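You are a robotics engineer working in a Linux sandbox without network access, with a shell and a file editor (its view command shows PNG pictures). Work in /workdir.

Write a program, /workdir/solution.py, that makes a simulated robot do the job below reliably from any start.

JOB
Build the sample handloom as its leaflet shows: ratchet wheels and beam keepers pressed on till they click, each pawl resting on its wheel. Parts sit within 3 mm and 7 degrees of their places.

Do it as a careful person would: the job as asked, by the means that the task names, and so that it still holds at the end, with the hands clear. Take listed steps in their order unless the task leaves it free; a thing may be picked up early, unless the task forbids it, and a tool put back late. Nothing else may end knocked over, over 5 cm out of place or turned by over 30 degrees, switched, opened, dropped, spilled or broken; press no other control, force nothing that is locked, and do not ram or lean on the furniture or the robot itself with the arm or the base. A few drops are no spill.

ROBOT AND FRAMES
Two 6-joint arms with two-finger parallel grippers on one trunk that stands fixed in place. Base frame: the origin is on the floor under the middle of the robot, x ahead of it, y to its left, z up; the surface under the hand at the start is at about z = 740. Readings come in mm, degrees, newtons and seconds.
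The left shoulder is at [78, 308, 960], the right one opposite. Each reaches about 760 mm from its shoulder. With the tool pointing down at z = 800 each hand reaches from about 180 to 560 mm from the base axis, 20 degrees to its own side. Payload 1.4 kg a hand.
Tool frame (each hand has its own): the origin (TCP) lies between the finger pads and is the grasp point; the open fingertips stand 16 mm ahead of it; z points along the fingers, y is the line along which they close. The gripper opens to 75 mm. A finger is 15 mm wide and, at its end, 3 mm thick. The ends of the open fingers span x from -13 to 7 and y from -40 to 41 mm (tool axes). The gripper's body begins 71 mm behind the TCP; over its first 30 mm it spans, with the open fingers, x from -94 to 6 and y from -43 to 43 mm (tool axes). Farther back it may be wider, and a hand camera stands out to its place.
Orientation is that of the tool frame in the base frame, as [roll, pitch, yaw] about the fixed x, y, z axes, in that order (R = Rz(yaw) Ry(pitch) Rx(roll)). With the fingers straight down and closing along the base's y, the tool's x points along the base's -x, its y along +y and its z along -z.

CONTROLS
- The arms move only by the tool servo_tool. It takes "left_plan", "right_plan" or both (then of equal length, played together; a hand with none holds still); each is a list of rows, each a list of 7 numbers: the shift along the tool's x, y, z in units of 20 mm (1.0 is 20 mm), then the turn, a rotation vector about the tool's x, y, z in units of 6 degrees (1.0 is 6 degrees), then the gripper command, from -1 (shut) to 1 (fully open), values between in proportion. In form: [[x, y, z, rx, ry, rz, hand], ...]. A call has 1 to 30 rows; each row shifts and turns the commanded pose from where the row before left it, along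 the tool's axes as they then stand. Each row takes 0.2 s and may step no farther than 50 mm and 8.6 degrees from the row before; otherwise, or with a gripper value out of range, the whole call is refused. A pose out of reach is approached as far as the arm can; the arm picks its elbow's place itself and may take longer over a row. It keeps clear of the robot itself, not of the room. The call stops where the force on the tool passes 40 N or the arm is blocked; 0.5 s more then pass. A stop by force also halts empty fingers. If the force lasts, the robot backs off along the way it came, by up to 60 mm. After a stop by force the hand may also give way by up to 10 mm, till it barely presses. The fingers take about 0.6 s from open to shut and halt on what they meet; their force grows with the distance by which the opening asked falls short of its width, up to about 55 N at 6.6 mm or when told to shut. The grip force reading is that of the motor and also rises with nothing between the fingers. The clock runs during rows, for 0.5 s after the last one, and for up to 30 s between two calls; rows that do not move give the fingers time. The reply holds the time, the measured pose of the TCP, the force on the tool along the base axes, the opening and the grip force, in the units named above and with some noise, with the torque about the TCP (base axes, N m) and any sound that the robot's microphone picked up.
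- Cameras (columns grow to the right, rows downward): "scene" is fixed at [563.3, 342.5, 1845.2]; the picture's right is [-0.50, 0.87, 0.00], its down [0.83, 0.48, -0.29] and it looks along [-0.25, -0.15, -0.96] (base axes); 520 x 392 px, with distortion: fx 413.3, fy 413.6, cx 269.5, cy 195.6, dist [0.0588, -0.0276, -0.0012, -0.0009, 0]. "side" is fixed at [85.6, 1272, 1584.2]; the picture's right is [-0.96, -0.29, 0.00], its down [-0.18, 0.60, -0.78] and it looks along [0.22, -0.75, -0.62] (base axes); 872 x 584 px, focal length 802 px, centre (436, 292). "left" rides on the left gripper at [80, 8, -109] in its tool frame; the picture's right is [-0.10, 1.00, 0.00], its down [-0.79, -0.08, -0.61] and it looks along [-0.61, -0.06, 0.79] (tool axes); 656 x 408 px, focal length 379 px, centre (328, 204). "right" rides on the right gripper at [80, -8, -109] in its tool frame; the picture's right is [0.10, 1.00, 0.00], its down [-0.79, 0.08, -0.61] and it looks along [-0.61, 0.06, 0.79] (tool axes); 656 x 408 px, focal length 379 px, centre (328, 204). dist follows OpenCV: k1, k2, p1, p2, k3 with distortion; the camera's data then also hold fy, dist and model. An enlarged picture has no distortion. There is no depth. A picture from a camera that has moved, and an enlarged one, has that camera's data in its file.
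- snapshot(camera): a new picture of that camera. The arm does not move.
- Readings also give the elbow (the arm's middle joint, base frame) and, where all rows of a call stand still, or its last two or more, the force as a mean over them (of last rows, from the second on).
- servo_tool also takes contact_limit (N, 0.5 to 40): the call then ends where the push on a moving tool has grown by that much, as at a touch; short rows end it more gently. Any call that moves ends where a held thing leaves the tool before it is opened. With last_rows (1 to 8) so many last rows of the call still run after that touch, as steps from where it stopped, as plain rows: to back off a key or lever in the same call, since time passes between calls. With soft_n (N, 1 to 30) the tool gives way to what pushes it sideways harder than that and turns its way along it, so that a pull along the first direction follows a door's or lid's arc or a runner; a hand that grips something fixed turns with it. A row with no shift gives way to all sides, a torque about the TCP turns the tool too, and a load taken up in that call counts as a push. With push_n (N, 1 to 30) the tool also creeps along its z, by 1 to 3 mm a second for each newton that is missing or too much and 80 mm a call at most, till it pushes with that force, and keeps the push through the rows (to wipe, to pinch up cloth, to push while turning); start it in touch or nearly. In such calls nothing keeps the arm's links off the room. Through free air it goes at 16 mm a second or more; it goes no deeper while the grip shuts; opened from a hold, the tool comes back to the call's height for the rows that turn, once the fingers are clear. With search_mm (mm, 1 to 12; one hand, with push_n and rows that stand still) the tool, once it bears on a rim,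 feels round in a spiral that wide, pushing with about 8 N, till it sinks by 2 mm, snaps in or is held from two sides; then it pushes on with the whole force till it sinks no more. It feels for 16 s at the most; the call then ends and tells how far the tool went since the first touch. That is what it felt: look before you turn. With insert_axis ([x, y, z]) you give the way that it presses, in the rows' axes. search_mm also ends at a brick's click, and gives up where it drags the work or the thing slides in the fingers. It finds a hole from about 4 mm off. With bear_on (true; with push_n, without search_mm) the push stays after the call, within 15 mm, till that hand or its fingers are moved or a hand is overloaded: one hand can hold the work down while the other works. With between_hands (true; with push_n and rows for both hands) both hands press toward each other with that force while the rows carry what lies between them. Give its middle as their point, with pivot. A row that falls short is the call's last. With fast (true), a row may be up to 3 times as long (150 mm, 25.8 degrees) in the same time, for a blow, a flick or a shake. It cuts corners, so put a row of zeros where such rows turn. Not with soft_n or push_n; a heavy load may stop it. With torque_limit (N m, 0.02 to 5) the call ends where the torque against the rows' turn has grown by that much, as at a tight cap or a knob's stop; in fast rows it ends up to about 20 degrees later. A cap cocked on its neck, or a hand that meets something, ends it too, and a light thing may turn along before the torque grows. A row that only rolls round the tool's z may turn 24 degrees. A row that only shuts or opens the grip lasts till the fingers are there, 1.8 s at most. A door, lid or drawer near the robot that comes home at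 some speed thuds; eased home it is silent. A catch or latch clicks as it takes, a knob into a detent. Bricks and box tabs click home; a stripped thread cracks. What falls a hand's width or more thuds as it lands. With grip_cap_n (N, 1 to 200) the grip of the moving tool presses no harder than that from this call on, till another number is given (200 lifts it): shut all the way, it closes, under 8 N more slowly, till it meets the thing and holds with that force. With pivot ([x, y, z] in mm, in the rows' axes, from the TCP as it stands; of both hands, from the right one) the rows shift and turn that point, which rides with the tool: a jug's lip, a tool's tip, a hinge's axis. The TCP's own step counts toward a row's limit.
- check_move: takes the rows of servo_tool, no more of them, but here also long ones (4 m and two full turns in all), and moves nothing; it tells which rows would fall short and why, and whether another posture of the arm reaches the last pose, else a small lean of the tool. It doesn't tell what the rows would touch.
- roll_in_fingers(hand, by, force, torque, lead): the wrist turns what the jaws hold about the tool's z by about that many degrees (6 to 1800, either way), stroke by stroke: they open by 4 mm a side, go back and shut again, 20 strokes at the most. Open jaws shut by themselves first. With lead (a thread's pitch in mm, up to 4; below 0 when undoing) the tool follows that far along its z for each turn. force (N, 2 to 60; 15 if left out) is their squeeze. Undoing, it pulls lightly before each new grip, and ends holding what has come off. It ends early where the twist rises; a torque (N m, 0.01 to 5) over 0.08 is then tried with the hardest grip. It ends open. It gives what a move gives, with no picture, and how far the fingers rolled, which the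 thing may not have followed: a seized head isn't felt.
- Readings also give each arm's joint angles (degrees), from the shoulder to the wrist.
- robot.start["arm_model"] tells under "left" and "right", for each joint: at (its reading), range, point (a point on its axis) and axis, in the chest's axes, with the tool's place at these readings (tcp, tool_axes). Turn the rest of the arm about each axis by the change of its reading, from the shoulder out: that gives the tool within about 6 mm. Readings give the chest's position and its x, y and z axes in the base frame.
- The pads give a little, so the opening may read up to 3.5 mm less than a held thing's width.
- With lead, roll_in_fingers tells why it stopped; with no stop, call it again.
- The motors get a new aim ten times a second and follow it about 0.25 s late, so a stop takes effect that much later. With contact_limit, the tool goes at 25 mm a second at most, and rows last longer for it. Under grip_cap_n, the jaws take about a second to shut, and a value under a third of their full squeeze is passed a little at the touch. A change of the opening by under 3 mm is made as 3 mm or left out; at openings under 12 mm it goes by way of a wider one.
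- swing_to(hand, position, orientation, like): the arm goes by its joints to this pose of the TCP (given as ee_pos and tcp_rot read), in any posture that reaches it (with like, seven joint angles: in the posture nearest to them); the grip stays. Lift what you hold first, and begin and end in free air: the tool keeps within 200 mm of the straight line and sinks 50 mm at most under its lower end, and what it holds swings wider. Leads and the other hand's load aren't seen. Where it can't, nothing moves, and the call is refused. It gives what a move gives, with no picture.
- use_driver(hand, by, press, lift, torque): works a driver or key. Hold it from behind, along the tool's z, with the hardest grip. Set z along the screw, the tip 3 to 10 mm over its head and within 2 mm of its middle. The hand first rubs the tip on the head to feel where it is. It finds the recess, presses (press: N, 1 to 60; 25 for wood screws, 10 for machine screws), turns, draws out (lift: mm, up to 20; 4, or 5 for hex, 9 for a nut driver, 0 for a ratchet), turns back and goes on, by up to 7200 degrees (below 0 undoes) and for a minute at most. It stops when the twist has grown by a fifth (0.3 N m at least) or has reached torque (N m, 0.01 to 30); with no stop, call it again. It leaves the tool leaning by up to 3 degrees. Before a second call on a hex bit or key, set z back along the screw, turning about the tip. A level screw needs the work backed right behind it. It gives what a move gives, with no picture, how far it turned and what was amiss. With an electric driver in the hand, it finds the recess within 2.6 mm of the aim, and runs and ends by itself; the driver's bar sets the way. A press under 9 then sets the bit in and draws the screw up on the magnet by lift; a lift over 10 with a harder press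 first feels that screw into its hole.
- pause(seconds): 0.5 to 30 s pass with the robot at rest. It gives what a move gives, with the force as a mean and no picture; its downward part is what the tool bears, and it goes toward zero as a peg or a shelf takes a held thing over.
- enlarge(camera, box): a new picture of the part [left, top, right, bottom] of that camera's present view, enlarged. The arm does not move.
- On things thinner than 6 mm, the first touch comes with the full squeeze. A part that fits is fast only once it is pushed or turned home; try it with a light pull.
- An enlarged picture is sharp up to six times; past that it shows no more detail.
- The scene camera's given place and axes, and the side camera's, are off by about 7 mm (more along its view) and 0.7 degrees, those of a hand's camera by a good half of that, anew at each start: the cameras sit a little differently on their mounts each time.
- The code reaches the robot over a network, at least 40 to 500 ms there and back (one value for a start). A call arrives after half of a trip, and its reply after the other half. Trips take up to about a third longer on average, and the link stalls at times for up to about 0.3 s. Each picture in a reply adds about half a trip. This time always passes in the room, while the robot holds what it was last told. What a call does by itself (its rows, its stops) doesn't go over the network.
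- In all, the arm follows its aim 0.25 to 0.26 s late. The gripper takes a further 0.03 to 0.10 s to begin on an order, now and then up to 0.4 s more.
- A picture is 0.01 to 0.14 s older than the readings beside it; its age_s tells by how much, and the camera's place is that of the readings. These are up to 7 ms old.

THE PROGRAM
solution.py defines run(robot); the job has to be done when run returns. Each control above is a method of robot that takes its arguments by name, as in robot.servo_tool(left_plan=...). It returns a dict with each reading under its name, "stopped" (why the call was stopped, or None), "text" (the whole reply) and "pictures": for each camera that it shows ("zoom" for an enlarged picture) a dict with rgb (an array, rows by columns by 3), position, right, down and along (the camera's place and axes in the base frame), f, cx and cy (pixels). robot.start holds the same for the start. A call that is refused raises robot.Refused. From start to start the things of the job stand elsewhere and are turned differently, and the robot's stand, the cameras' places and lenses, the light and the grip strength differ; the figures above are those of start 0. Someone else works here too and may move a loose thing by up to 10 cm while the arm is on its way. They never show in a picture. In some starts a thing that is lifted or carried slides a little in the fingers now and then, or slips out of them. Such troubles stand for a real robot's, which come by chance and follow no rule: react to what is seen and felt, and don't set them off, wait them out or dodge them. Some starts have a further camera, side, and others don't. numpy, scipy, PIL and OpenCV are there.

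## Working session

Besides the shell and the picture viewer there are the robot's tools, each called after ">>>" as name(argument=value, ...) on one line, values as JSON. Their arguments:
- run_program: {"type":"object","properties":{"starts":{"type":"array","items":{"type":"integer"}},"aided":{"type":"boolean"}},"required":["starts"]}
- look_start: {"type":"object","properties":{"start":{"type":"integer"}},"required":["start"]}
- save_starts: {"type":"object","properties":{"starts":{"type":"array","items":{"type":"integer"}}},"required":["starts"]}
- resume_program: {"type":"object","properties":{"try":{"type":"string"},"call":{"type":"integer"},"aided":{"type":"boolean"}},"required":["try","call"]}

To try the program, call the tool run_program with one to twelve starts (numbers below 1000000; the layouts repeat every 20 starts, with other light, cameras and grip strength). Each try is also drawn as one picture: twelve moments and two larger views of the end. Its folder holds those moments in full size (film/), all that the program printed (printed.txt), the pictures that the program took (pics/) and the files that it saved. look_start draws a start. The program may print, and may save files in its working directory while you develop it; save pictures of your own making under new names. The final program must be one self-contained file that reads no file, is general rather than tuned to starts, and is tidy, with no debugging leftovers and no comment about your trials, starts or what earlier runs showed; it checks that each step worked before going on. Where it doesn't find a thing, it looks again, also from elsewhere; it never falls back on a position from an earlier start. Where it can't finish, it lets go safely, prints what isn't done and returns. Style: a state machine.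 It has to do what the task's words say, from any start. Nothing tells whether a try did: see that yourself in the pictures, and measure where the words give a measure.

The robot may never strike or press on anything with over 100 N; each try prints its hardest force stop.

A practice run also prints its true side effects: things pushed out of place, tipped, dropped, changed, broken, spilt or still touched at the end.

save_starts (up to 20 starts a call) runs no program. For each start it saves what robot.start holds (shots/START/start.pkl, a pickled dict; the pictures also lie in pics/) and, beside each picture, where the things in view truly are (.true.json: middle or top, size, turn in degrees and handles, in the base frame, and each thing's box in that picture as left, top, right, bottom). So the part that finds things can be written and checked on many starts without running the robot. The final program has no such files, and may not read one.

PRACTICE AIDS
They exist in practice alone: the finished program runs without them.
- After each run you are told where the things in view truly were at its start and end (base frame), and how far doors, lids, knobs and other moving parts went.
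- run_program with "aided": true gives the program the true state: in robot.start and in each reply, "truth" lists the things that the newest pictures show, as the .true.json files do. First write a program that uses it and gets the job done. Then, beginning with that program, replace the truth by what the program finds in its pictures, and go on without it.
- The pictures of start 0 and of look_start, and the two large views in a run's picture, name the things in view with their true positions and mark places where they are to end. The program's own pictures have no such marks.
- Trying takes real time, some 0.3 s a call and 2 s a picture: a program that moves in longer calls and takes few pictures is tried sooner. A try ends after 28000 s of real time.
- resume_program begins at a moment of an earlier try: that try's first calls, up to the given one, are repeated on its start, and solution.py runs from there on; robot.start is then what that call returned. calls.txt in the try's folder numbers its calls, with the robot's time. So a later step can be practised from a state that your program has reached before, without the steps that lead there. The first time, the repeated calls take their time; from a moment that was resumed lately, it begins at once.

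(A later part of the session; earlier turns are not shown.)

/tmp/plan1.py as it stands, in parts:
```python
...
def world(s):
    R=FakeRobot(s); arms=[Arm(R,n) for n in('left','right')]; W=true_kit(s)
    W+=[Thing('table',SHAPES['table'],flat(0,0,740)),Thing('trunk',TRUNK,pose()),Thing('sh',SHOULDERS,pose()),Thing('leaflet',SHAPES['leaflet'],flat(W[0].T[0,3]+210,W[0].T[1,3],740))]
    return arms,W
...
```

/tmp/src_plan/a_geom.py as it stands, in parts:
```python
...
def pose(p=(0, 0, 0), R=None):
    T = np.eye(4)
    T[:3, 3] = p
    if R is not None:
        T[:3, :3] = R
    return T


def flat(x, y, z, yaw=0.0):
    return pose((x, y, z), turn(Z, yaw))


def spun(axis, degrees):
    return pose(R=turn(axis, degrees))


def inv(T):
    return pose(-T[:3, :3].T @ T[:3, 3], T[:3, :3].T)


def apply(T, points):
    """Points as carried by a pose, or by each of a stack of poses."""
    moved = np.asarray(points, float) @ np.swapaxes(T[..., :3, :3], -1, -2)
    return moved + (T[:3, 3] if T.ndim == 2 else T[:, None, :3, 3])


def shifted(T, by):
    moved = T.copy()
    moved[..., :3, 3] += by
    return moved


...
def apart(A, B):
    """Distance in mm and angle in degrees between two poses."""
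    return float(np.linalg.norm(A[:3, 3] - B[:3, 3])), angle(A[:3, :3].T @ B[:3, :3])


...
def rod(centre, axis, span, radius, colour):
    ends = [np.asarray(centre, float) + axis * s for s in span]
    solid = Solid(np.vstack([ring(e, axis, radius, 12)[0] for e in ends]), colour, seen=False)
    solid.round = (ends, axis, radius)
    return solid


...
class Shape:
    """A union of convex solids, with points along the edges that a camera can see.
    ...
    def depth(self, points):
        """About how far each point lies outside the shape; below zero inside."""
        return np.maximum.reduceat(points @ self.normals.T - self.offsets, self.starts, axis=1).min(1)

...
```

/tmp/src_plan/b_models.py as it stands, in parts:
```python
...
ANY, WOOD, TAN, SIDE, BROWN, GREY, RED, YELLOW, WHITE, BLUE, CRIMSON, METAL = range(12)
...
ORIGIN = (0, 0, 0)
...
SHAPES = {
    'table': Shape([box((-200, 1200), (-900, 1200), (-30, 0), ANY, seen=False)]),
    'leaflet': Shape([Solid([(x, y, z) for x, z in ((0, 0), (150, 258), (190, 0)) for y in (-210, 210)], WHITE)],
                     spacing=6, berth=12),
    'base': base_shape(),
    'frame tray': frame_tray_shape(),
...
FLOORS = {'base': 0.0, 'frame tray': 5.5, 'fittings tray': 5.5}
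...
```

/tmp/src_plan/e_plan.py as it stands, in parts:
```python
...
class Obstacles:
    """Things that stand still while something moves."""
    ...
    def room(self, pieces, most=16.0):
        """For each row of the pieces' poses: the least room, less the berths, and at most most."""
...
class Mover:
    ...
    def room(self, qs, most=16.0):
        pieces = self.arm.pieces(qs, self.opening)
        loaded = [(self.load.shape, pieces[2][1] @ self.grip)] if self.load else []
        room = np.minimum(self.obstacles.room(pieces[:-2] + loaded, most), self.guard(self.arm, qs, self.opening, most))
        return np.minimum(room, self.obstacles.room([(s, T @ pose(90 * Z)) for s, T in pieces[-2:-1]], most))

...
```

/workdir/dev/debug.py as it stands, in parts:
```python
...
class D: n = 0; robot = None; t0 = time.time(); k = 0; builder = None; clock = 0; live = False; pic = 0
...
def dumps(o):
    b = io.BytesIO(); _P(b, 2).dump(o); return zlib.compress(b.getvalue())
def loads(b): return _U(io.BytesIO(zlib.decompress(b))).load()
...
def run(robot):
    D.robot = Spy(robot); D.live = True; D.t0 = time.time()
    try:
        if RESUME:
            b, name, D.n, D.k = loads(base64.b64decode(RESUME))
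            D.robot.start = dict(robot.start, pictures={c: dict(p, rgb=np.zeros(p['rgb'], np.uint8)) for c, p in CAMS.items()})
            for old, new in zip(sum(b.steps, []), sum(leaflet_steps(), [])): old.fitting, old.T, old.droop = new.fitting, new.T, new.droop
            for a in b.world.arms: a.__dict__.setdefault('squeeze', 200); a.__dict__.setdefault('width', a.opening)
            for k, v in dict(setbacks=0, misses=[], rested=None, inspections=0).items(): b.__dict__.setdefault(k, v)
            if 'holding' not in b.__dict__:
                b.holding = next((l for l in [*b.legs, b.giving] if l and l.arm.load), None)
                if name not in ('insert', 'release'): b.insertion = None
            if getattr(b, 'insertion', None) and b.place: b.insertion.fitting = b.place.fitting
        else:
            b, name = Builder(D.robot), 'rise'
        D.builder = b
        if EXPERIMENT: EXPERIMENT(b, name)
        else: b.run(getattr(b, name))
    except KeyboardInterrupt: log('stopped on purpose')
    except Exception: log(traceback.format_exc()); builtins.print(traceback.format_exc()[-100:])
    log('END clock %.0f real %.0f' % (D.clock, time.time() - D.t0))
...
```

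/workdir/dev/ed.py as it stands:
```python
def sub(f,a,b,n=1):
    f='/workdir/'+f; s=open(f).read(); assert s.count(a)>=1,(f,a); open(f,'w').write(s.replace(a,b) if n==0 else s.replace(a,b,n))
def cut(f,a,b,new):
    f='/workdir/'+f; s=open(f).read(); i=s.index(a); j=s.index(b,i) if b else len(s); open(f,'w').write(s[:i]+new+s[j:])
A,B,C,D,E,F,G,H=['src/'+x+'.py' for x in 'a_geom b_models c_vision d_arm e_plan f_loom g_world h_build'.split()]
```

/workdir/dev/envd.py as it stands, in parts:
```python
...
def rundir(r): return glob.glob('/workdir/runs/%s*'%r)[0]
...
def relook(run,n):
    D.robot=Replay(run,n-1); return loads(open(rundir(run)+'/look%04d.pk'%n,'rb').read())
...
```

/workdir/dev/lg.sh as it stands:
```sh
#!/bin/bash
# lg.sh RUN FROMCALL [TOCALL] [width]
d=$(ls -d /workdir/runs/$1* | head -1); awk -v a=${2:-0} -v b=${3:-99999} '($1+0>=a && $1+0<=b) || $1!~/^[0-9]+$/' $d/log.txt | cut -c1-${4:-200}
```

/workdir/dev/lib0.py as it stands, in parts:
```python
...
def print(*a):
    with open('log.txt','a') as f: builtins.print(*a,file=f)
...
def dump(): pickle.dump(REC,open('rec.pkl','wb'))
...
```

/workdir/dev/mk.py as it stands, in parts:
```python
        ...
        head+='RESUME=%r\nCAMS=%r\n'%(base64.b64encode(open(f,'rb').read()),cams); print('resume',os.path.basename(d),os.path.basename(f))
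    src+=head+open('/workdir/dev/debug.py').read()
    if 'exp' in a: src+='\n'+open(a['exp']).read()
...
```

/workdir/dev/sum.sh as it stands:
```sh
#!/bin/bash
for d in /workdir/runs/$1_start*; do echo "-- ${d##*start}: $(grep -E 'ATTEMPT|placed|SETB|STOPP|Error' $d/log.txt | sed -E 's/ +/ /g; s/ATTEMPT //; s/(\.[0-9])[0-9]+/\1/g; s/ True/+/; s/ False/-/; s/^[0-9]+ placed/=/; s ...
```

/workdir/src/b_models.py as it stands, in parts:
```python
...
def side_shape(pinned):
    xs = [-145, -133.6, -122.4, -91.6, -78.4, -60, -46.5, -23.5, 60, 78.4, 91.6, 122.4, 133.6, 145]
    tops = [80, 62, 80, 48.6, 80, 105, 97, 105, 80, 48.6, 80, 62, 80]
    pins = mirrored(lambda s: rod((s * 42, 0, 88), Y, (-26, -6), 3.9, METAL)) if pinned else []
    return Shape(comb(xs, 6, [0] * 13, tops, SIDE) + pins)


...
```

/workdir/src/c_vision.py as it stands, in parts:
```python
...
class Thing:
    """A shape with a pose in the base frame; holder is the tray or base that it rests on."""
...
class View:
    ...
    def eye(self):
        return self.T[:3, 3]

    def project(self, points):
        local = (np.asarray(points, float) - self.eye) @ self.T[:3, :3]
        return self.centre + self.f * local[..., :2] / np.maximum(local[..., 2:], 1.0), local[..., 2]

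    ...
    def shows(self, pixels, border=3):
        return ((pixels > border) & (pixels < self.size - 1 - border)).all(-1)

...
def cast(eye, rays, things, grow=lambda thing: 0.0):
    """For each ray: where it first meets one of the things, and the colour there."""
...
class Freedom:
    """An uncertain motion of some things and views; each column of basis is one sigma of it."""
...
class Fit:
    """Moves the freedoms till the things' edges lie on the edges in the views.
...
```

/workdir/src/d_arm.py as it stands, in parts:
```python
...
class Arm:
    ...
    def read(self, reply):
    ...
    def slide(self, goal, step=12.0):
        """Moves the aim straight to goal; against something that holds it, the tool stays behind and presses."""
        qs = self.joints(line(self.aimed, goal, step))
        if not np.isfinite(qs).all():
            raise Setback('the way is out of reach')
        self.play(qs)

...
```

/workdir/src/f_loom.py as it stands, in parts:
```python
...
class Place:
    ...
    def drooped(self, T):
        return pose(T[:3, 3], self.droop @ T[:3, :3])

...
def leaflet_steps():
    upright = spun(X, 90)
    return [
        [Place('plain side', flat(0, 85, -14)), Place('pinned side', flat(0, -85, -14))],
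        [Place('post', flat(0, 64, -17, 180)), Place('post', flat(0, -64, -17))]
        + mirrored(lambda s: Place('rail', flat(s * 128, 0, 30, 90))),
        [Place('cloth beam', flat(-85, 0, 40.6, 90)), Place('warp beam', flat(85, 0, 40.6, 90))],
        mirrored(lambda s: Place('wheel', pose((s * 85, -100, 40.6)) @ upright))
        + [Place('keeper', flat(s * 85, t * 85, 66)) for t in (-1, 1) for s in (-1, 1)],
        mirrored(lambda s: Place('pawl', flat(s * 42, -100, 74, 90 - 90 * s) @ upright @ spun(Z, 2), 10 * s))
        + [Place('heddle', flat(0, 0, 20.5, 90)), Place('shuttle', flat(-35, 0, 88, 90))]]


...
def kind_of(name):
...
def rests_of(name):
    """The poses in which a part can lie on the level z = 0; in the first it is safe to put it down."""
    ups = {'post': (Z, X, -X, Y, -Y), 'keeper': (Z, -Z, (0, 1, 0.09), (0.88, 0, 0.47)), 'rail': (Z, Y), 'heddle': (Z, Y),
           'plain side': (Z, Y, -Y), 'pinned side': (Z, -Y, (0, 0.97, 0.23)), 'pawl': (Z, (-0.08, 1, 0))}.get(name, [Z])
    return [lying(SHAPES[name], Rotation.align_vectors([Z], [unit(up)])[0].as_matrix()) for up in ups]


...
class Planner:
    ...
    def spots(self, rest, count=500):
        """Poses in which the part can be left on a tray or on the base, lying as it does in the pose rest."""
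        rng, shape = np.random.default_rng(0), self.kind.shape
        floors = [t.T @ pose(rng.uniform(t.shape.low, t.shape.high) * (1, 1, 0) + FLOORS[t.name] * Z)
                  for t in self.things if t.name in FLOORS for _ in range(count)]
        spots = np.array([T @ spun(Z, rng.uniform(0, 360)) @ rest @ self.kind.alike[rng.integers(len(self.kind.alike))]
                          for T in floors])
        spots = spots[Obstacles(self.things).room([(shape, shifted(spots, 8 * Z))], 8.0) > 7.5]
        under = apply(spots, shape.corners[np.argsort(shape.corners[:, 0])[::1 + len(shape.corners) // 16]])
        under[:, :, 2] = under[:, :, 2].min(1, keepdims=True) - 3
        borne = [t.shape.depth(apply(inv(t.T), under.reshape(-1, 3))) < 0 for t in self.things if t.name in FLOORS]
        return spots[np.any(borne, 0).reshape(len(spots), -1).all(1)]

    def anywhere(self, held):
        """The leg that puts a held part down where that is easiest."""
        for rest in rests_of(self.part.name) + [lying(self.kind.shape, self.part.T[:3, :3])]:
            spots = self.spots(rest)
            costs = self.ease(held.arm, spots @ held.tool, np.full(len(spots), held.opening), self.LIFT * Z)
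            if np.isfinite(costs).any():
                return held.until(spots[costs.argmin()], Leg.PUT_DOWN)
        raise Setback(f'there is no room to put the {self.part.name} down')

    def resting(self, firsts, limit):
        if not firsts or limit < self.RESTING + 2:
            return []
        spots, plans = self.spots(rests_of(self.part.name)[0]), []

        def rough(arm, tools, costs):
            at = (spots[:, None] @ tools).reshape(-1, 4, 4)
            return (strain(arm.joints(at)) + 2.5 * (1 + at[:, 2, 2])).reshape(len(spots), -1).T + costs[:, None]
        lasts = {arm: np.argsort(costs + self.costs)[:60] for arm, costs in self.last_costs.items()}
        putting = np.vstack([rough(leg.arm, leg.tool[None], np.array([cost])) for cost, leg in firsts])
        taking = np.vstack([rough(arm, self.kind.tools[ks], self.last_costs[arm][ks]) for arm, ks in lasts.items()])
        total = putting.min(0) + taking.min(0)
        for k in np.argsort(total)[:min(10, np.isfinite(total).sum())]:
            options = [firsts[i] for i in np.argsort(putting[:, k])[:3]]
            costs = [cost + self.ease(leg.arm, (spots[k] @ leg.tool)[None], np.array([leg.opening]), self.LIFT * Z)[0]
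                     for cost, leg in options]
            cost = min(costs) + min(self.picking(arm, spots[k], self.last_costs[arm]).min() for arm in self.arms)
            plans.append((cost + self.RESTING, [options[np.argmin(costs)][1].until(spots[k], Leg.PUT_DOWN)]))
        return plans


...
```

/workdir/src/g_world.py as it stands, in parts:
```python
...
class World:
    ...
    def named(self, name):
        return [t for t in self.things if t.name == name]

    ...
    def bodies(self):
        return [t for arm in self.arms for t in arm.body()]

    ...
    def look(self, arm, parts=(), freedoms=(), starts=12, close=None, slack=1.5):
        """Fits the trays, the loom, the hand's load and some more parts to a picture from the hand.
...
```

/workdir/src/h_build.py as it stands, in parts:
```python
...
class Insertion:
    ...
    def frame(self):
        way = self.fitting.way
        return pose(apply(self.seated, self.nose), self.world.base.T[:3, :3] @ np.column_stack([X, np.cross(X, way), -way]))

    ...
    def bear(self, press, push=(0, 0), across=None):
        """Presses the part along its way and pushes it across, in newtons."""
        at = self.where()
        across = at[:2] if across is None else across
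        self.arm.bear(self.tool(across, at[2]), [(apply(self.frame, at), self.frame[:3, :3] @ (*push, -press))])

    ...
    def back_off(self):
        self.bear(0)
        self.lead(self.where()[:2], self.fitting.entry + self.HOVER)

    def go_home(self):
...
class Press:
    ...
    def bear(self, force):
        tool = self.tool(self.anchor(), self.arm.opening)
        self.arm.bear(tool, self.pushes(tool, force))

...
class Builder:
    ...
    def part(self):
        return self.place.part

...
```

```bash
cd /workdir && cat > dev/t.py <<'E'
exec(open('dev/envd.py').read())
ims=[]
for run,n in (('040',1233),('040',1260),('040',1293)):
    w,a,k=relook(run,n)
    fit=w.look(*a,**k)
    side=w.named('pinned side')[0]
    views=list(dict.fromkeys(m.view for m in fit.marks))
    for v in views:
        for s in (1,):
            p=apply(side.T,(s*42,-20,88)); u,d=v.project(p); r=int(32*v.f/d)
            im=np.ascontiguousarray((255*(v.rgb[:,:,::-1]/255)**.6).astype(np.uint8))
            M=np.array([[200/r,0,200-u[0]*200/r],[0,200/r,200-u[1]*200/r]])
            im=cv2.warpAffine(im,M,(400,400),flags=cv2.INTER_CUBIC)
            for m in fit.marks:
                if m.view is v and m.thing is side:
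                    for q in m.pixels: cv2.circle(im,tuple(int(c) for c in M@np.r_[q,1]),1,(0,255,0),-1)
            ims.append(im)
cv2.imwrite('v/a.png',np.vstack([np.hstack(ims[0::2]),np.hstack(ims[1::2])]))
E
python3 dev/t.py | cut -c1-150
```

```text
   fit 1 sc 486 cam [-1.7  0.2 -0.4] 0.7 | fittings tray 0.90/132 [-0.5  0.6  0. ] 0.2 | base 0.81/118 [-0.1  1.   0. ] 0.2 | pinned side 0.88/314  | 
   fit 2 sc 516 cam [ 1.4 -0.3  0.3] 0.6 | fittings tray 0.85/157 [ 0.7 -0.   0. ] 0.0 | base 0.83/111 [0.1 0.  0. ] 0.0 | pinned side 0.86/295  | pos
   fit 3 sc 510 cam [ 0.4  1.4 -1.1] 0.2 | pawl 0.85/208 [-3.1 -0.8 -1.8] 4.7 | fittings tray 0.74/270 [ 0. -0.  0.] 0.0 | base 0.75/92  | plain side 
```

View /workdir/v/a.png

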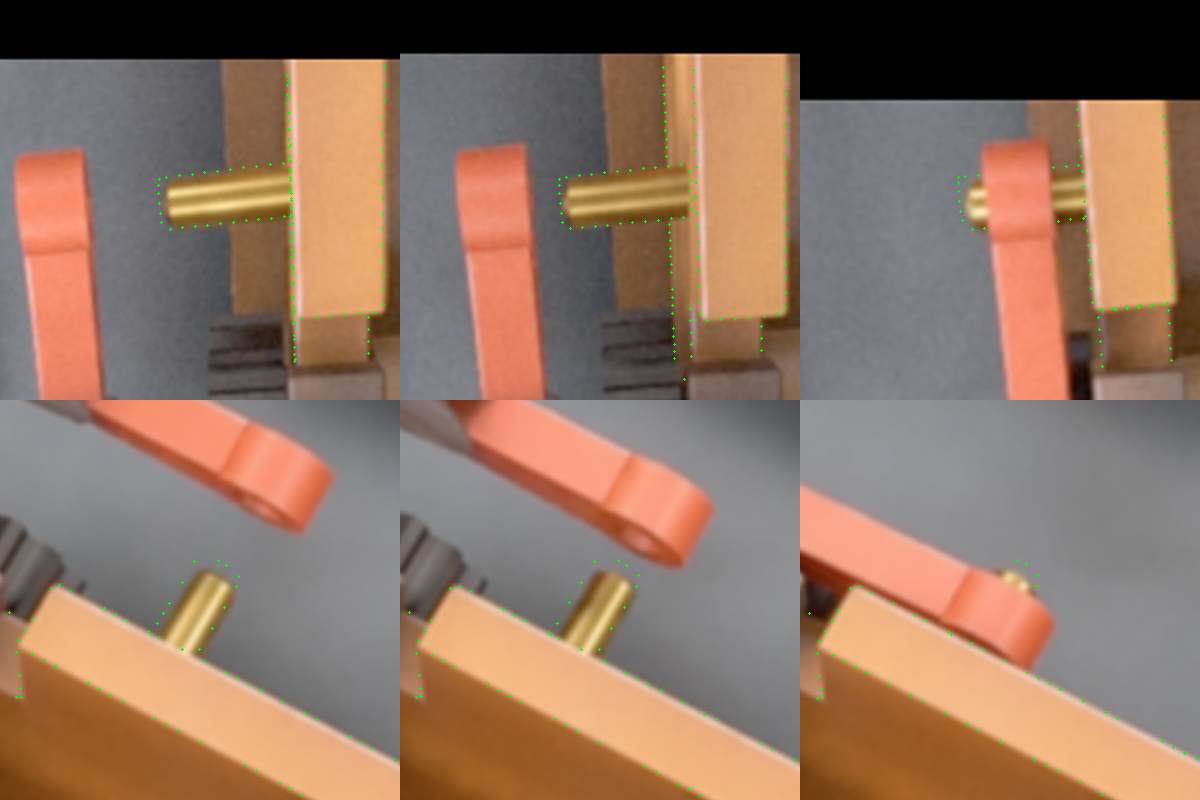

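```bash
cd /workdir && cat > dev/t.py <<'E'
exec(open('dev/envd.py').read())
import builtins
log=lambda *a:None
pin=Shape([rod(ORIGIN,Y,(-10,10),3.9,METAL)],spacing=1.0)
SHAPES['pinned side'].points  # keep
data={-1:[],1:[]}
for run in ('038','040'):
  ls=sorted(int(f[-7:-3]) for f in glob.glob(rundir(run)+'/look*.pk'))
  print(run,ls[:60])
E
python3 dev/t.py | cut -c1-600; dev/lg.sh 038 0 1230 100 | grep "==" | head -70; ls runs | tr '\n' ' '
```

```text
038 [1118, 1120, 1128, 1130, 1133, 1136, 1138, 1153, 1156, 1160, 1175, 1179, 1183, 1187, 1193, 1199, 1201, 1208, 1210, 1213, 1216, 1228, 1231, 1234, 1262, 1302, 1334, 1362, 1392, 1428, 1464, 1503, 1506, 1511, 1539, 1571, 1599, 1630, 1660, 1690, 1717, 1749, 1752, 1756, 1786, 1816, 1847, 1884, 1921, 1951, 1981, 2013, 2016, 2020, 2055, 2083, 2121, 2151, 2182, 2212]
040 [1231, 1233, 1243, 1255, 1260, 1272, 1285, 1291, 1293]
1113 == choose keeper clock 0 real 0
1113 == plan pawl clock 0 real 0
1113 == spot pawl clock 0 real 0
1120 == grasp pawl clock 1443 real 6
1127 == weigh pawl clock 1452 real 10
1128 == plan pawl clock 1452 real 11
1128 == offer pawl clock 1452 real 11
1130 == spot pawl clock 1456 real 13
1138 == grasp pawl clock 1465 real 20
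1152 == weigh pawl clock 1480 real 28
1153 == plan pawl clock 1480 real 29
1153 == carry pawl clock 1480 real 29
1157 == insert pawl clock 1498 real 41
1190 == release pawl clock 1527 real 79
1192 == check pawl clock 1530 real 81
1195 == choose pawl clock 1530 real 84
1195 == plan pawl clock 1530 real 84
1195 == spot pawl clock 1530 real 84
1201 == grasp pawl clock 1542 real 89
1207 == weigh pawl clock 1550 real 92
1208 == plan pawl clock 1550 real 93
1208 == offer pawl clock 1550 real 93
1210 == spot pawl clock 1553 real 96
1216 == grasp pawl clock 1562 real 103
1227 == weigh pawl clock 1574 real 109
1228 == plan pawl clock 1574 real 110
1228 == carry pawl clock 1574 real 110
002_start1 003_start1 004_start1 005_start0 005_start10 005_start13 005_start4 006_start0 007_start0 008_start0 009_start0 009_start11 009_start8 010_start10 011_start10 012_start10 013_start10 014_start10 015_start10 016_start10 017_start0 017_start10 017_start3 017_start4 018_start0 018_start1 018_start10 018_start13 018_start15 018_start3 018_start4 018_start5 019_start0 019_start10 019_start13 019_start15 019_start3 019_start4 020_start0 021_start0 022_start0 023_start0 024_start0 025_start0 026_start0 027_start0 028_start0 029_start0 030_start0 031_start0 032_start0 033_start0 034_start0 035_start0 036_start0 037_start0 038_start0 039_start0 040_start0 
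```

```bash
cd /workdir && cat > dev/t.py <<'E'
exec(open('dev/envd.py').read())
_log=log
def log(*a): pass
views=[]
def grab(run,n):
    try: w,a,k=relook(run,n); fit=w.look(*a,**k)
    except Exception as e: print(run,n,repr(e)[:60]); return
    side=w.named('pinned side')[0]
    if fit.support.get(side,0)<.75: return
    for v in dict.fromkeys(m.view for m in fit.marks):
        ps=apply(side.T,[(s*42,-22,86) for s in(-1,1)]); u,d=v.project(ps)
        free=cast(v.eye,ps-v.eye,[t for t in w.things+w.bodies() if t is not side])[0]>1
        if (v.shows(u,10)&free&(v.f/d>1.2)).any():
            v.T=inv(side.T)@v.T; views.append((v,[Thing(t.name,t.shape,inv(side.T)@t.T) for t in w.things+w.bodies() if t is not side]))
            print(run,n,'eye',v.eye,'px/mm',v.f/d)
for run in ('019_start0','019_start3','019_start15'):
    b=[l for l in open(rundir(run)+'/log.txt') if '== ' in l and 'pinned' in l]
    lo,hi=int(b[0].split()[0]),int(b[-1].split()[0])+3
    for n in sorted(int(f[-7:-3]) for f in glob.glob(rundir(run)+'/look*.pk')):
        if lo<=n<=hi: grab(run,n)
for n in (1153,1156,1160): grab('038',n)
for n in (1231,1233,1260): grab('040',n)
pickle.dump(dumps(views),open('/tmp/pv.pk','wb'))
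E
python3 dev/t.py | cut -c1-150
```

```text
019_start0 195 eye [-77.1  10.9 260.3] px/mm [2.3 1.8]
019_start0 199 eye [-77.7   9.6 249.8] px/mm [2.5 1.9]
019_start0 206 eye [-75.7  10.1 201.9] px/mm [3.3 2.3]
019_start0 208 eye [-72.8   9.8 204.2] px/mm [3.3 2.3]
019_start0 212 eye [-76.1  10.4 200.1] px/mm [3.4 2.3]
019_start0 212 eye [383.8  84.8 112.4] px/mm [1.1 1.4]
019_start0 262 eye [-81.5   9.4 194.9] px/mm [3.5 2.3]
019_start0 262 eye [383.6  81.4 102.4] px/mm [1.1 1.4]
019_start0 281 eye [-84.8  11.7 239.6] px/mm [2.6 1.9]
019_start0 281 eye [-161.8  309.3 1115.2] px/mm [1.2 1.2]
019_start0 281 eye [384.1  93.8 100.5] px/mm [1.1 1.4]
019_start3 131 eye [-103.2   10.1  230.7] px/mm [2.6 1.8]
019_start3 135 eye [-103.8    8.3  229.5] px/mm [2.6 1.8]
019_start3 146 eye [-97.9   9.  183.4] px/mm [3.5 2.2]
019_start3 148 eye [-98.2   8.8 182.8] px/mm [3.5 2.2]
019_start3 153 eye [-97.2   8.9 182.4] px/mm [3.5 2.2]
019_start3 153 eye [  21.5 -467.3   98.3] px/mm [1.3 1.3]
019_start3 176 eye [-104.4    8.8  225.4] px/mm [2.7 1.9]
019_start3 176 eye [  21.1 -439.8  219.3] px/mm [1.3 1.3]
019_start15 214 eye [-105.2   15.8  231.2] px/mm [2.6 1.8]
019_start15 228 eye [-97.4  14.4 185.6] px/mm [3.5 2.2]
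019_start15 253 eye [-101.    14.7  229.9] px/mm [2.7 1.9]
019_start15 253 eye [ -84.7 -212.1 1074.2] px/mm [1.3 1.2]
019_start15 253 eye [443.4 146.8 115.3] px/mm [1.1 1.3]
038 1156 eye [-19.9 -63.9 247.2] px/mm [2.4 3.2]
038 1160 eye [-20.3 -19.5 242. ] px/mm [2.6 3.5]
038 1160 eye [-158.3  314.1 1114.6] px/mm [1.9 1.9]
038 1160 eye [339.   97.6 171.2] px/mm [2.1 2.6]
040 1231 eye [ 45.4 -44.  234.4] px/mm [3.3 2.7]
040 1233 eye [ 47.4  -6.4 234.2] px/mm [3.3 2.7]
040 1233 eye [-159.   312.4 1114.9] px/mm [1.9 1.9]
040 1260 eye [ 42.6 -14.8 236.1] px/mm [3.4 2.7]
040 1260 eye [-159.1  307.4 1116.3] px/mm [1.9 1.9]
```

```bash
cd /workdir && cat > dev/t.py <<'E'
exec(open('dev/envd.py').read())
def log(*a): pass
D.robot=None
views=loads(pickle.load(open('/tmp/pv.pk','rb')))
ims=[]
for v,sc in views:
    if v.eye[2]<200 and abs(v.eye[0])+abs(v.eye[1])>300 or v.eye[2]>1000:
        p=np.array([0,-10,85.]); u,d=v.project(p); r=75*v.f/d
        im=np.ascontiguousarray((255*(v.rgb[:,:,::-1]/255)**.6).astype(np.uint8))
        M=np.array([[200/r,0,200-u[0]*200/r],[0,200/r,200-u[1]*200/r]])
        im=cv2.warpAffine(im,M,(400,400),flags=cv2.INTER_CUBIC)
        for s in SHAPES['pinned side'].solids[4:9]+SHAPES['pinned side'].solids[-2:]:
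            for q in v.project(s.corners)[0]: cv2.circle(im,tuple(int(c) for c in M@np.r_[q,1]),1,(0,255,0),-1)
        cv2.putText(im,str(v.eye.round()),(3,16),0,.6,(0,255,255),2)
        ims.append(im)
ims=ims[:9]
cv2.imwrite('v/a.png',np.vstack([np.hstack(ims[i:i+3]) for i in(0,3,6)]))
E
python3 dev/t.py | cut -c1-150
```

```text
(no output)
```

View /workdir/v/a.png

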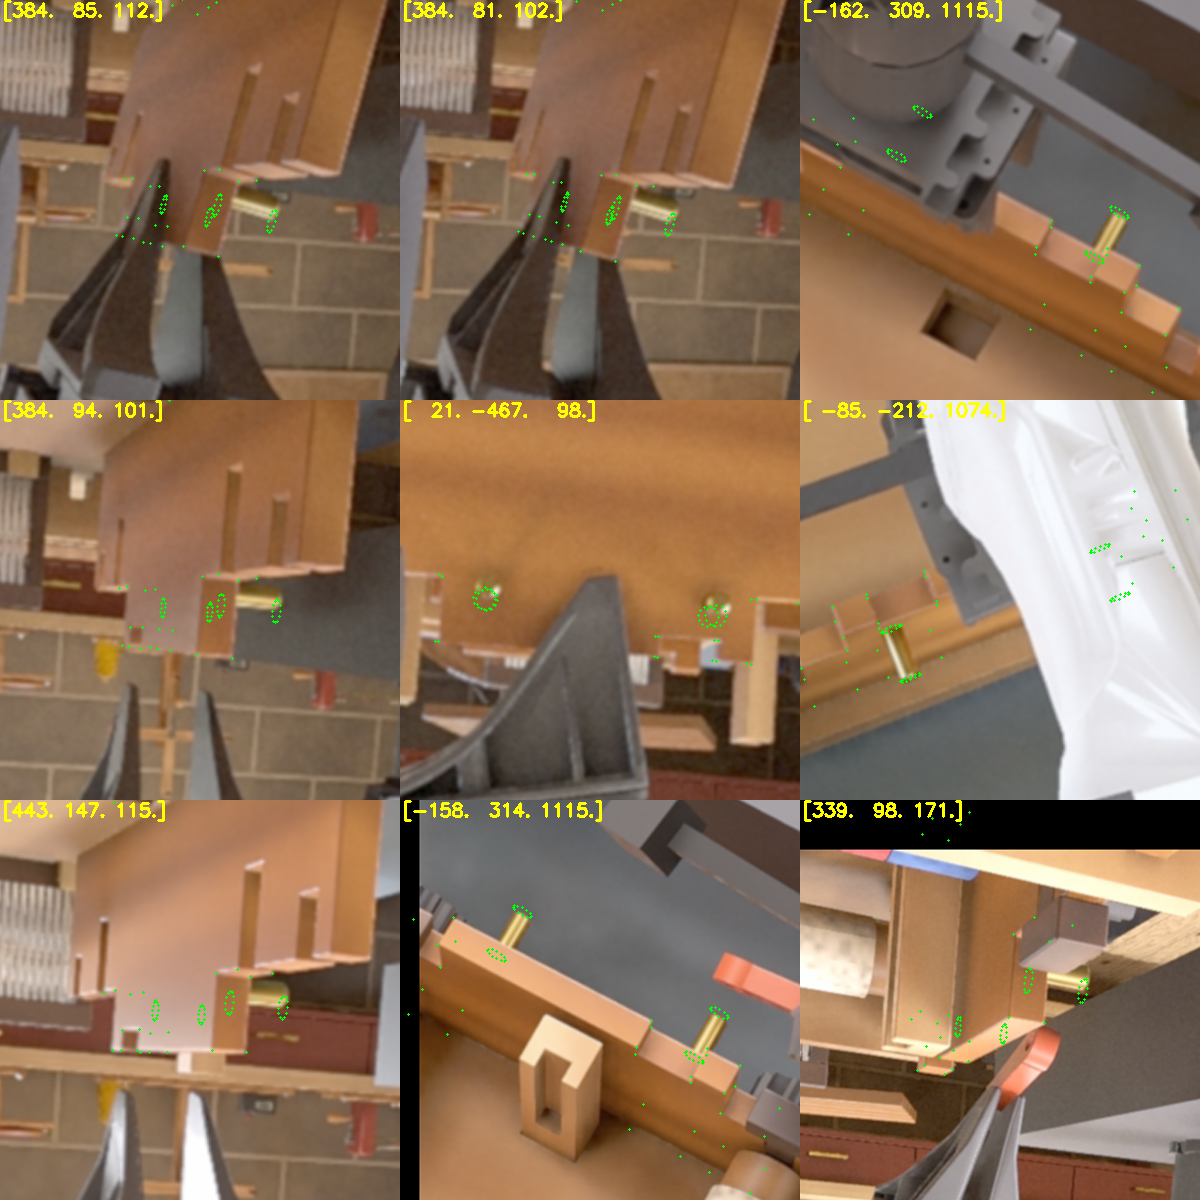

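```bash
cd /workdir && cat > dev/t.py <<'E'
exec(open('dev/envd.py').read())
def log(*a): pass
D.robot=None
views=loads(pickle.load(open('/tmp/pv.pk','rb')))
for r in (3.5,3.9):
  pin=Shape([rod(ORIGIN,Y,(-10,10),r,METAL)],spacing=1.0)
  for s in(-1,1):
    P=Thing('pin',pin,pose((s*42,-16,84.5))); side=Thing('side',SHAPES['plain side'],pose())
    vs=[v for v,sc in views if (cast(v.eye,np.array([[s*42,-22,86]])-v.eye,sc)[0]>1).all()]
    f=Fit(vs,[P],[P,side],[Freedom([P],P.T[:3,3],1.5,0)],30)
    print(r,s,len(vs),P.T[:3,3],f.support[P],f.count[P])
E
python3 dev/t.py | cut -c1-150; tail -30 runs/040_start0/printed.txt; ls runs/040_start0/film
```

```text
3.5 -1 31 [-42.5 -15.7  82.9] 0.8571428571428571 679
3.5 1 21 [ 42.7 -15.5  82.5] 0.8579088471849866 373
3.9 -1 31 [-42.3 -15.4  83.6] 0.812220566318927 671
3.9 1 21 [ 42.1 -15.2  83.6] 0.8225352112676056 355
Setback: the pawl is not in its place.
00_1429s.png
01_1429s.png
02_1504s.png
03_1504s.png
04_1504s.png
05_1504s.png
06_1584s.png
07_1584s.png
08_1584s.png
09_1584s.png
10_1648s.png
11_1648s.png
```

```bash
cd /workdir && cat > /tmp/e.py <<'E'
exec(open('dev/ed.py').read())
sub(B,"rod((s * 42, 0, 88), Y, (-26, -6), 3.9, METAL)","rod((s * 42, 0, 83.7), Y, (-25.5, -6), 3.8, METAL)")
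sub(F,"flat(s * 42, -100, 74, 90 - 90 * s) @ upright @ spun(Z, 2), 10 * s))","flat(s * 42, -100, 69.5, 90 - 90 * s) @ upright @ spun(Z, 5), 8 * s))")
sub(H,"""        self.bear(0)
        self.arm.slide(shifted(self.arm.aimed, 0.5 * self.ROCK * self.frame[:3, 2]))
""","""        self.bear(0)
""")
cut(F,"        spots = spots[Obstacles(self.things).room([(shape, shifted(spots, 8 * Z))], 8.0) > 7.5]","    def anywhere",'''        under = apply(spots, shape.corners[np.argsort(shape.corners[:, 0])[::1 + len(shape.corners) // 16]])
        under[:, :, 2] = under[:, :, 2].min(1, keepdims=True) - 3
        borne = [t.shape.depth(apply(inv(t.T), under.reshape(-1, 3))) < 0 for t in self.things if t.name in FLOORS]
        free = Obstacles(self.things).room([(shape, shifted(spots, 8 * Z))], 8.0) > 7.5
        return spots[free & np.any(borne, 0).reshape(len(spots), -1).all(1)]

''')
sub(F,"""        spots, plans = self.spots(rests_of(self.part.name)[0]), []
""","""        spots, plans = self.spots(rests_of(self.part.name)[0]), []
        if not len(spots):
            return []
""")
sub('dev/debug.py',"            for a in b.world.arms: a.__dict__","""            for p in b.places:
                if p.done and p.kind == 'pawl': b.world.built[p.part] = min(p.drooped(p.T) @ kind_of('pawl').alike, key=lambda T: apart(T, b.world.built[p.part])[1])
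            for a in b.world.arms: a.__dict__""")
E
python3 /tmp/e.py && python3 dev/mk.py resume=038:1228_plan "stop=s.setbacks>1"
```

```text
resume 038_start0 state1228_plan.pk
2419 lines
```

>>> resume_program(try="038_start0", call=1228)

```text
start 0: the program ran to its end; ended at 1994 s after 332 calls; force stops 0; side effects: none; picture: runs/041_start0/film.png
truly, at the start (base frame, mm): loom base middle [345.0, 172.0, 751.0], turned -89.0 degrees; pinned loom side middle [328.0, 560.0, 801.0], turned 3.0 degrees; cross rail middle [330.0, 512.0, 771.0], turned 3.0 degrees; cloth beam middle [358.0, -59.0, 772.0], turned -93.0 degrees; pawl middle [380.0, -223.0, 751.0], turned -3.0 degrees; heddle post middle [215.0, 397.0, 804.0], turned -87.0 degrees; plain loom side middle [325.0, 614.0, 801.0], turned 3.0 degrees; cross rail middle [333.0, 470.0, 771.0], turned 3.0 degrees; warp beam middle [355.0, -123.0, 772.0], turned -93.0 degrees; pawl middle [458.0, -227.0, 751.0], turned -3.0 degrees; heddle post middle [459.0, 411.0, 804.0], turned -87.0 degrees; heddle middle [335.0, 428.0, 794.0], turned 3.0 degrees; sample shuttle middle [352.0, -171.0, 755.0], turned -93.0 degrees; beam keeper middle [201.0, -278.0, 760.0], turned 171.0 degrees; beam keeper middle [312.0, -267.0, 764.0], turned -3.0 degrees; beam keeper middle [356.0, -289.0, 765.0], turned -3.0 degrees
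truly, at the end (base frame, mm): loom base middle [346.0, 172.0, 751.0], turned -89.0 degrees; pinned loom side middle [251.0, 170.0, 800.0], turned -89.0 degrees; cross rail middle [343.0, 300.0, 814.0], turned 1.0 degrees; cloth beam middle [345.0, 257.0, 803.0], turned -89.0 degrees; pawl middle [244.0, 235.0, 830.0], turned 91.0 degrees; heddle post middle [410.0, 173.0, 800.0], turned -89.0 degrees; plain loom side middle [431.0, 174.0, 800.0], turned -89.0 degrees; cross rail middle [348.0, 44.0, 814.0], turned 1.0 degrees; warp beam middle [348.0, 87.0, 803.0], turned -89.0 degrees; pawl middle [246.0, 105.0, 831.0], turned -89.0 degrees; heddle post middle [282.0, 171.0, 800.0], turned 91.0 degrees; heddle middle [346.0, 172.0, 830.0], turned 1.0 degrees; sample shuttle middle [352.0, -171.0, 755.0], turned -93.0 degrees; beam keeper middle [259.0, 255.0, 826.0], turned 91.0 degrees; beam keeper middle [262.0, 85.0, 826.0], turned 91.0 degrees; beam keeper middle [356.0, -289.0, 764.0], turned -3.0 degrees
Setback: the shuttle is not where it was.
r: Unable to allocate 95.8 TiB for an array with shape (24, 1047456, 1047580) and data type float32
```

```bash
cd /workdir && dev/lg.sh 041 1228 9999 190 | grep -v "      [LB]" | tail -70
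```

```text
1539    GUESSES (array([ 191. , -821.9,  755. ]), ['0.77 [ 167.9 -779.   749.5]'])
1540    GUESSES (array([544.4, 489. , 755. ]), ['0.54 [394.  524.9 755. ]'])
1541    GUESSES (array([216.6, 577.3, 755. ]), ['0.66 [ 70.2 547.9 749.5]'])
1542    GUESSES (array([424.7, 697. , 755. ]), ['0.61 [407.7 797.5 749.5]'])
1543    GUESSES (array([ 96.9, 785.3, 755. ]), ['0.68 [ -3.3 691.1 749.5]'])
1544    GUESSES (array([305., 905., 755.]), ['0.57 [359.2 797.9 749.5]'])
1547    fit 193 sc 0 cam [0. 0. 0.] 0.0 |  0.1s
1548    fit 194 sc 42 cam [0. 0. 0.] 0.0 | shuttle 0.24/517 [ 0.6 -1.2 -3.4] 5.3 0.1s
1548    fit 195 sc 18 cam [0. 0. 0.] 0.0 | shuttle 0.41/128 [-2.7 -0.4  3.2] 2.6 0.0s
1548    fit 196 sc 12 cam [0. 0. 0.] 0.0 | shuttle 0.54/79 [-3.4  0.7  2. ] 5.4 0.0s
1548    fit 197 sc 47 cam [0. 0. 0.] 0.0 | shuttle 0.23/522 [ 1.1 -0.4  2.3] 1.5 0.1s
1548    fit 198 sc 0 cam [0. 0. 0.] 0.0 | shuttle 0.00/0 [-0.  0.  0.] 0.0 0.0s
1548    fit 199 sc 45 cam [0. 0. 0.] 0.0 | shuttle 0.26/519 [ 1.  -2.   0.5] 2.8 0.1s
1548    fit 200 sc 16 cam [0. 0. 0.] 0.0 | shuttle 0.13/265 [ 0.2 -1.1 -0. ] 3.8 0.1s
1548    fit 201 sc 16 cam [0. 0. 0.] 0.0 | shuttle 0.26/182 [-2.  -0.9  0.4] 8.0 0.1s
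1548    fit 202 sc 13 cam [0. 0. 0.] 0.0 | shuttle 0.14/240 [ 0.7 -2.   0.7] 4.3 0.1s
1548    fit 203 sc 39 cam [0. 0. 0.] 0.0 | shuttle 0.28/506 [ 2.4  2.9 -0.6] 5.2 0.1s
1548    fit 204 sc 17 cam [0. 0. 0.] 0.0 | shuttle 0.23/194 [ 1.3 -0.9 -2.9] 3.5 0.1s
1548    fit 205 sc 16 cam [0. 0. 0.] 0.0 | shuttle 0.14/249 [-0.4  0.9  0.5] 1.8 0.1s
1548    EXAMINE ('0.12', 'from', array([ 167.9, -779. ,  749.5]), 'to', array([ 168.5, -780.3,  746.1]), 'up', [-0.02, 0.09, 1.0])
1550    EXAMINE ('0.00', 'from', array([ 167. , -591.7,  749.5]), 'to', array([ 167. , -591.7,  749.5]), 'up', [0.0, 0.0, 1.0])
1553    fit 206 sc 8 cam [-2.6  0.7 -0.1] 0.4 | fittings tray 0.96/28 [ 0.3 -0.6  0. ] 0.0 0.1s
1554    fit 207 sc 32 cam [0. 0. 0.] 0.0 | shuttle 0.19/522 [ 1.5  0.9 -2. ] 2.0 0.1s
1554    fit 208 sc 7 cam [0. 0. 0.] 0.0 | shuttle 0.55/49 [-0.6  2.5 -0.3] 4.0 0.0s
1554    fit 209 sc 14 cam [0. 0. 0.] 0.0 | shuttle 0.11/273 [ 3.7  1.9 -1. ] 4.0 0.1s
1554    fit 210 sc 14 cam [0. 0. 0.] 0.0 | shuttle 0.24/173 [2.8 1.7 0.5] 3.1 0.1s
1554    fit 211 sc 3 cam [0. 0. 0.] 0.0 | shuttle 0.64/14 [-0.5  0.5 -0.7] 1.8 0.0s
1554    fit 212 sc 4 cam [0. 0. 0.] 0.0 | shuttle 0.48/29 [1.8 1.4 0.1] 3.7 0.0s
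1554    fit 213 sc 8 cam [0. 0. 0.] 0.0 | shuttle 0.20/142 [-2.2 -1.8  1.6] 5.2 0.0s
1554    fit 214 sc 28 cam [0. 0. 0.] 0.0 | shuttle 0.12/506 [ 0.8  0.6 -2.4] 3.0 0.1s
1554    fit 215 sc 0 cam [0. 0. 0.] 0.0 | shuttle 0.00/0 [0. 0. 0.] 0.0 0.0s
1554    fit 216 sc 0 cam [0. 0. 0.] 0.0 | shuttle 0.00/0 [-0. -0.  0.] 0.0 0.0s
1554    fit 217 sc 11 cam [0. 0. 0.] 0.0 | shuttle 0.44/81 [-1.3  0.3  0.7] 3.9 0.0s
1554    fit 218 sc 13 cam [0. 0. 0.] 0.0 | shuttle 0.18/177 [1.4 0.2 1.3] 5.3 0.1s
1554    EXAMINE ('0.16', 'from', array([ 167.9, -684.2,  749.5]), 'to', array([ 169.5, -683.4,  747.5]), 'up', [-0.01, -0.03, 1.0])
1557    fit 219 sc 114 cam [-3.   0.5 -0.8] 0.4 | fittings tray 0.88/164 [0.5 0.  0. ] 0.2 | base 0.89/55 [ 0.2 -0.1  0. ] 0.1 | frame tray 1.00/7  | plain side 0.91/22  | pinned side 0.90/1
1558    GUESSES (array([ 367.7, -166.4,  755. ]), ['0.84 [ 370.8 -160.5  755. ]'])
1559    fit 220 sc 0 cam [0. 0. 0.] 0.0 |  0.1s
1560 Traceback (most recent call last):
  File "solution.py", line 2375, in run
    else: b.run(getattr(b, name))
          ~~~~~^^^^^^^^^^^^^^^^^^
  File "solution.py", line 2000, in run
    state = state()
  File "solution.py", line 2346, in state
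    try: return f(s, *a, **k)
                ~^^^^^^^^^^^^
  File "solution.py", line 2234, in search
    if not Search(world, part, self.misses).run(part.T):
           ~~~~~~~~~~~~~~~~~~~~~~~~~~~~~~~~~~~~^^^^^^^^
  File "solution.py", line 1667, in run
    guesses += [guess for centre in centres for guess in self.guesses(seeing(centre), centre)]
                                                         ~~~~~~~~~~~~^^^^^^^^^^^^^^^^^^^^^^^^
  File "solution.py", line 2412, in g
    if name == 'guesses': r = list(r)
                              ~~~~^^^
  File "solution.py", line 1611, in guesses
    scores, rays = Clues(view, self.known, self.shape, centre).match(Rs, 0.55 * self.TILE)
                   ~~~~~~~~~~~~~~~~~~~~~~~~~~~~~~~~~~~~~~~~~~~~~~~~~^^^^^^^^^^^^^^^^^^^^^^
  File "solution.py", line 666, in match
    maps, scores, shifts = np.pad(self.maps, [(0, 0), (edge, edge), (edge, edge)]), [], []
                           ~~~~~~^^^^^^^^^^^^^^^^^^^^^^^^^^^^^^^^^^^^^^^^^^^^^^^^^
    padded, original_area_slice = _pad_simple(array, pad_width)
                                  ~~~~~~~~~~~^^^^^^^^^^^^^^^^^^
    padded = np.empty(new_shape, dtype=array.dtype, order=order)
numpy._core._exceptions._ArrayMemoryError: Unable to allocate 95.8 TiB for an array with shape (24, 1047456, 1047580) and data type float32

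1560 END clock 1992 real 436
```

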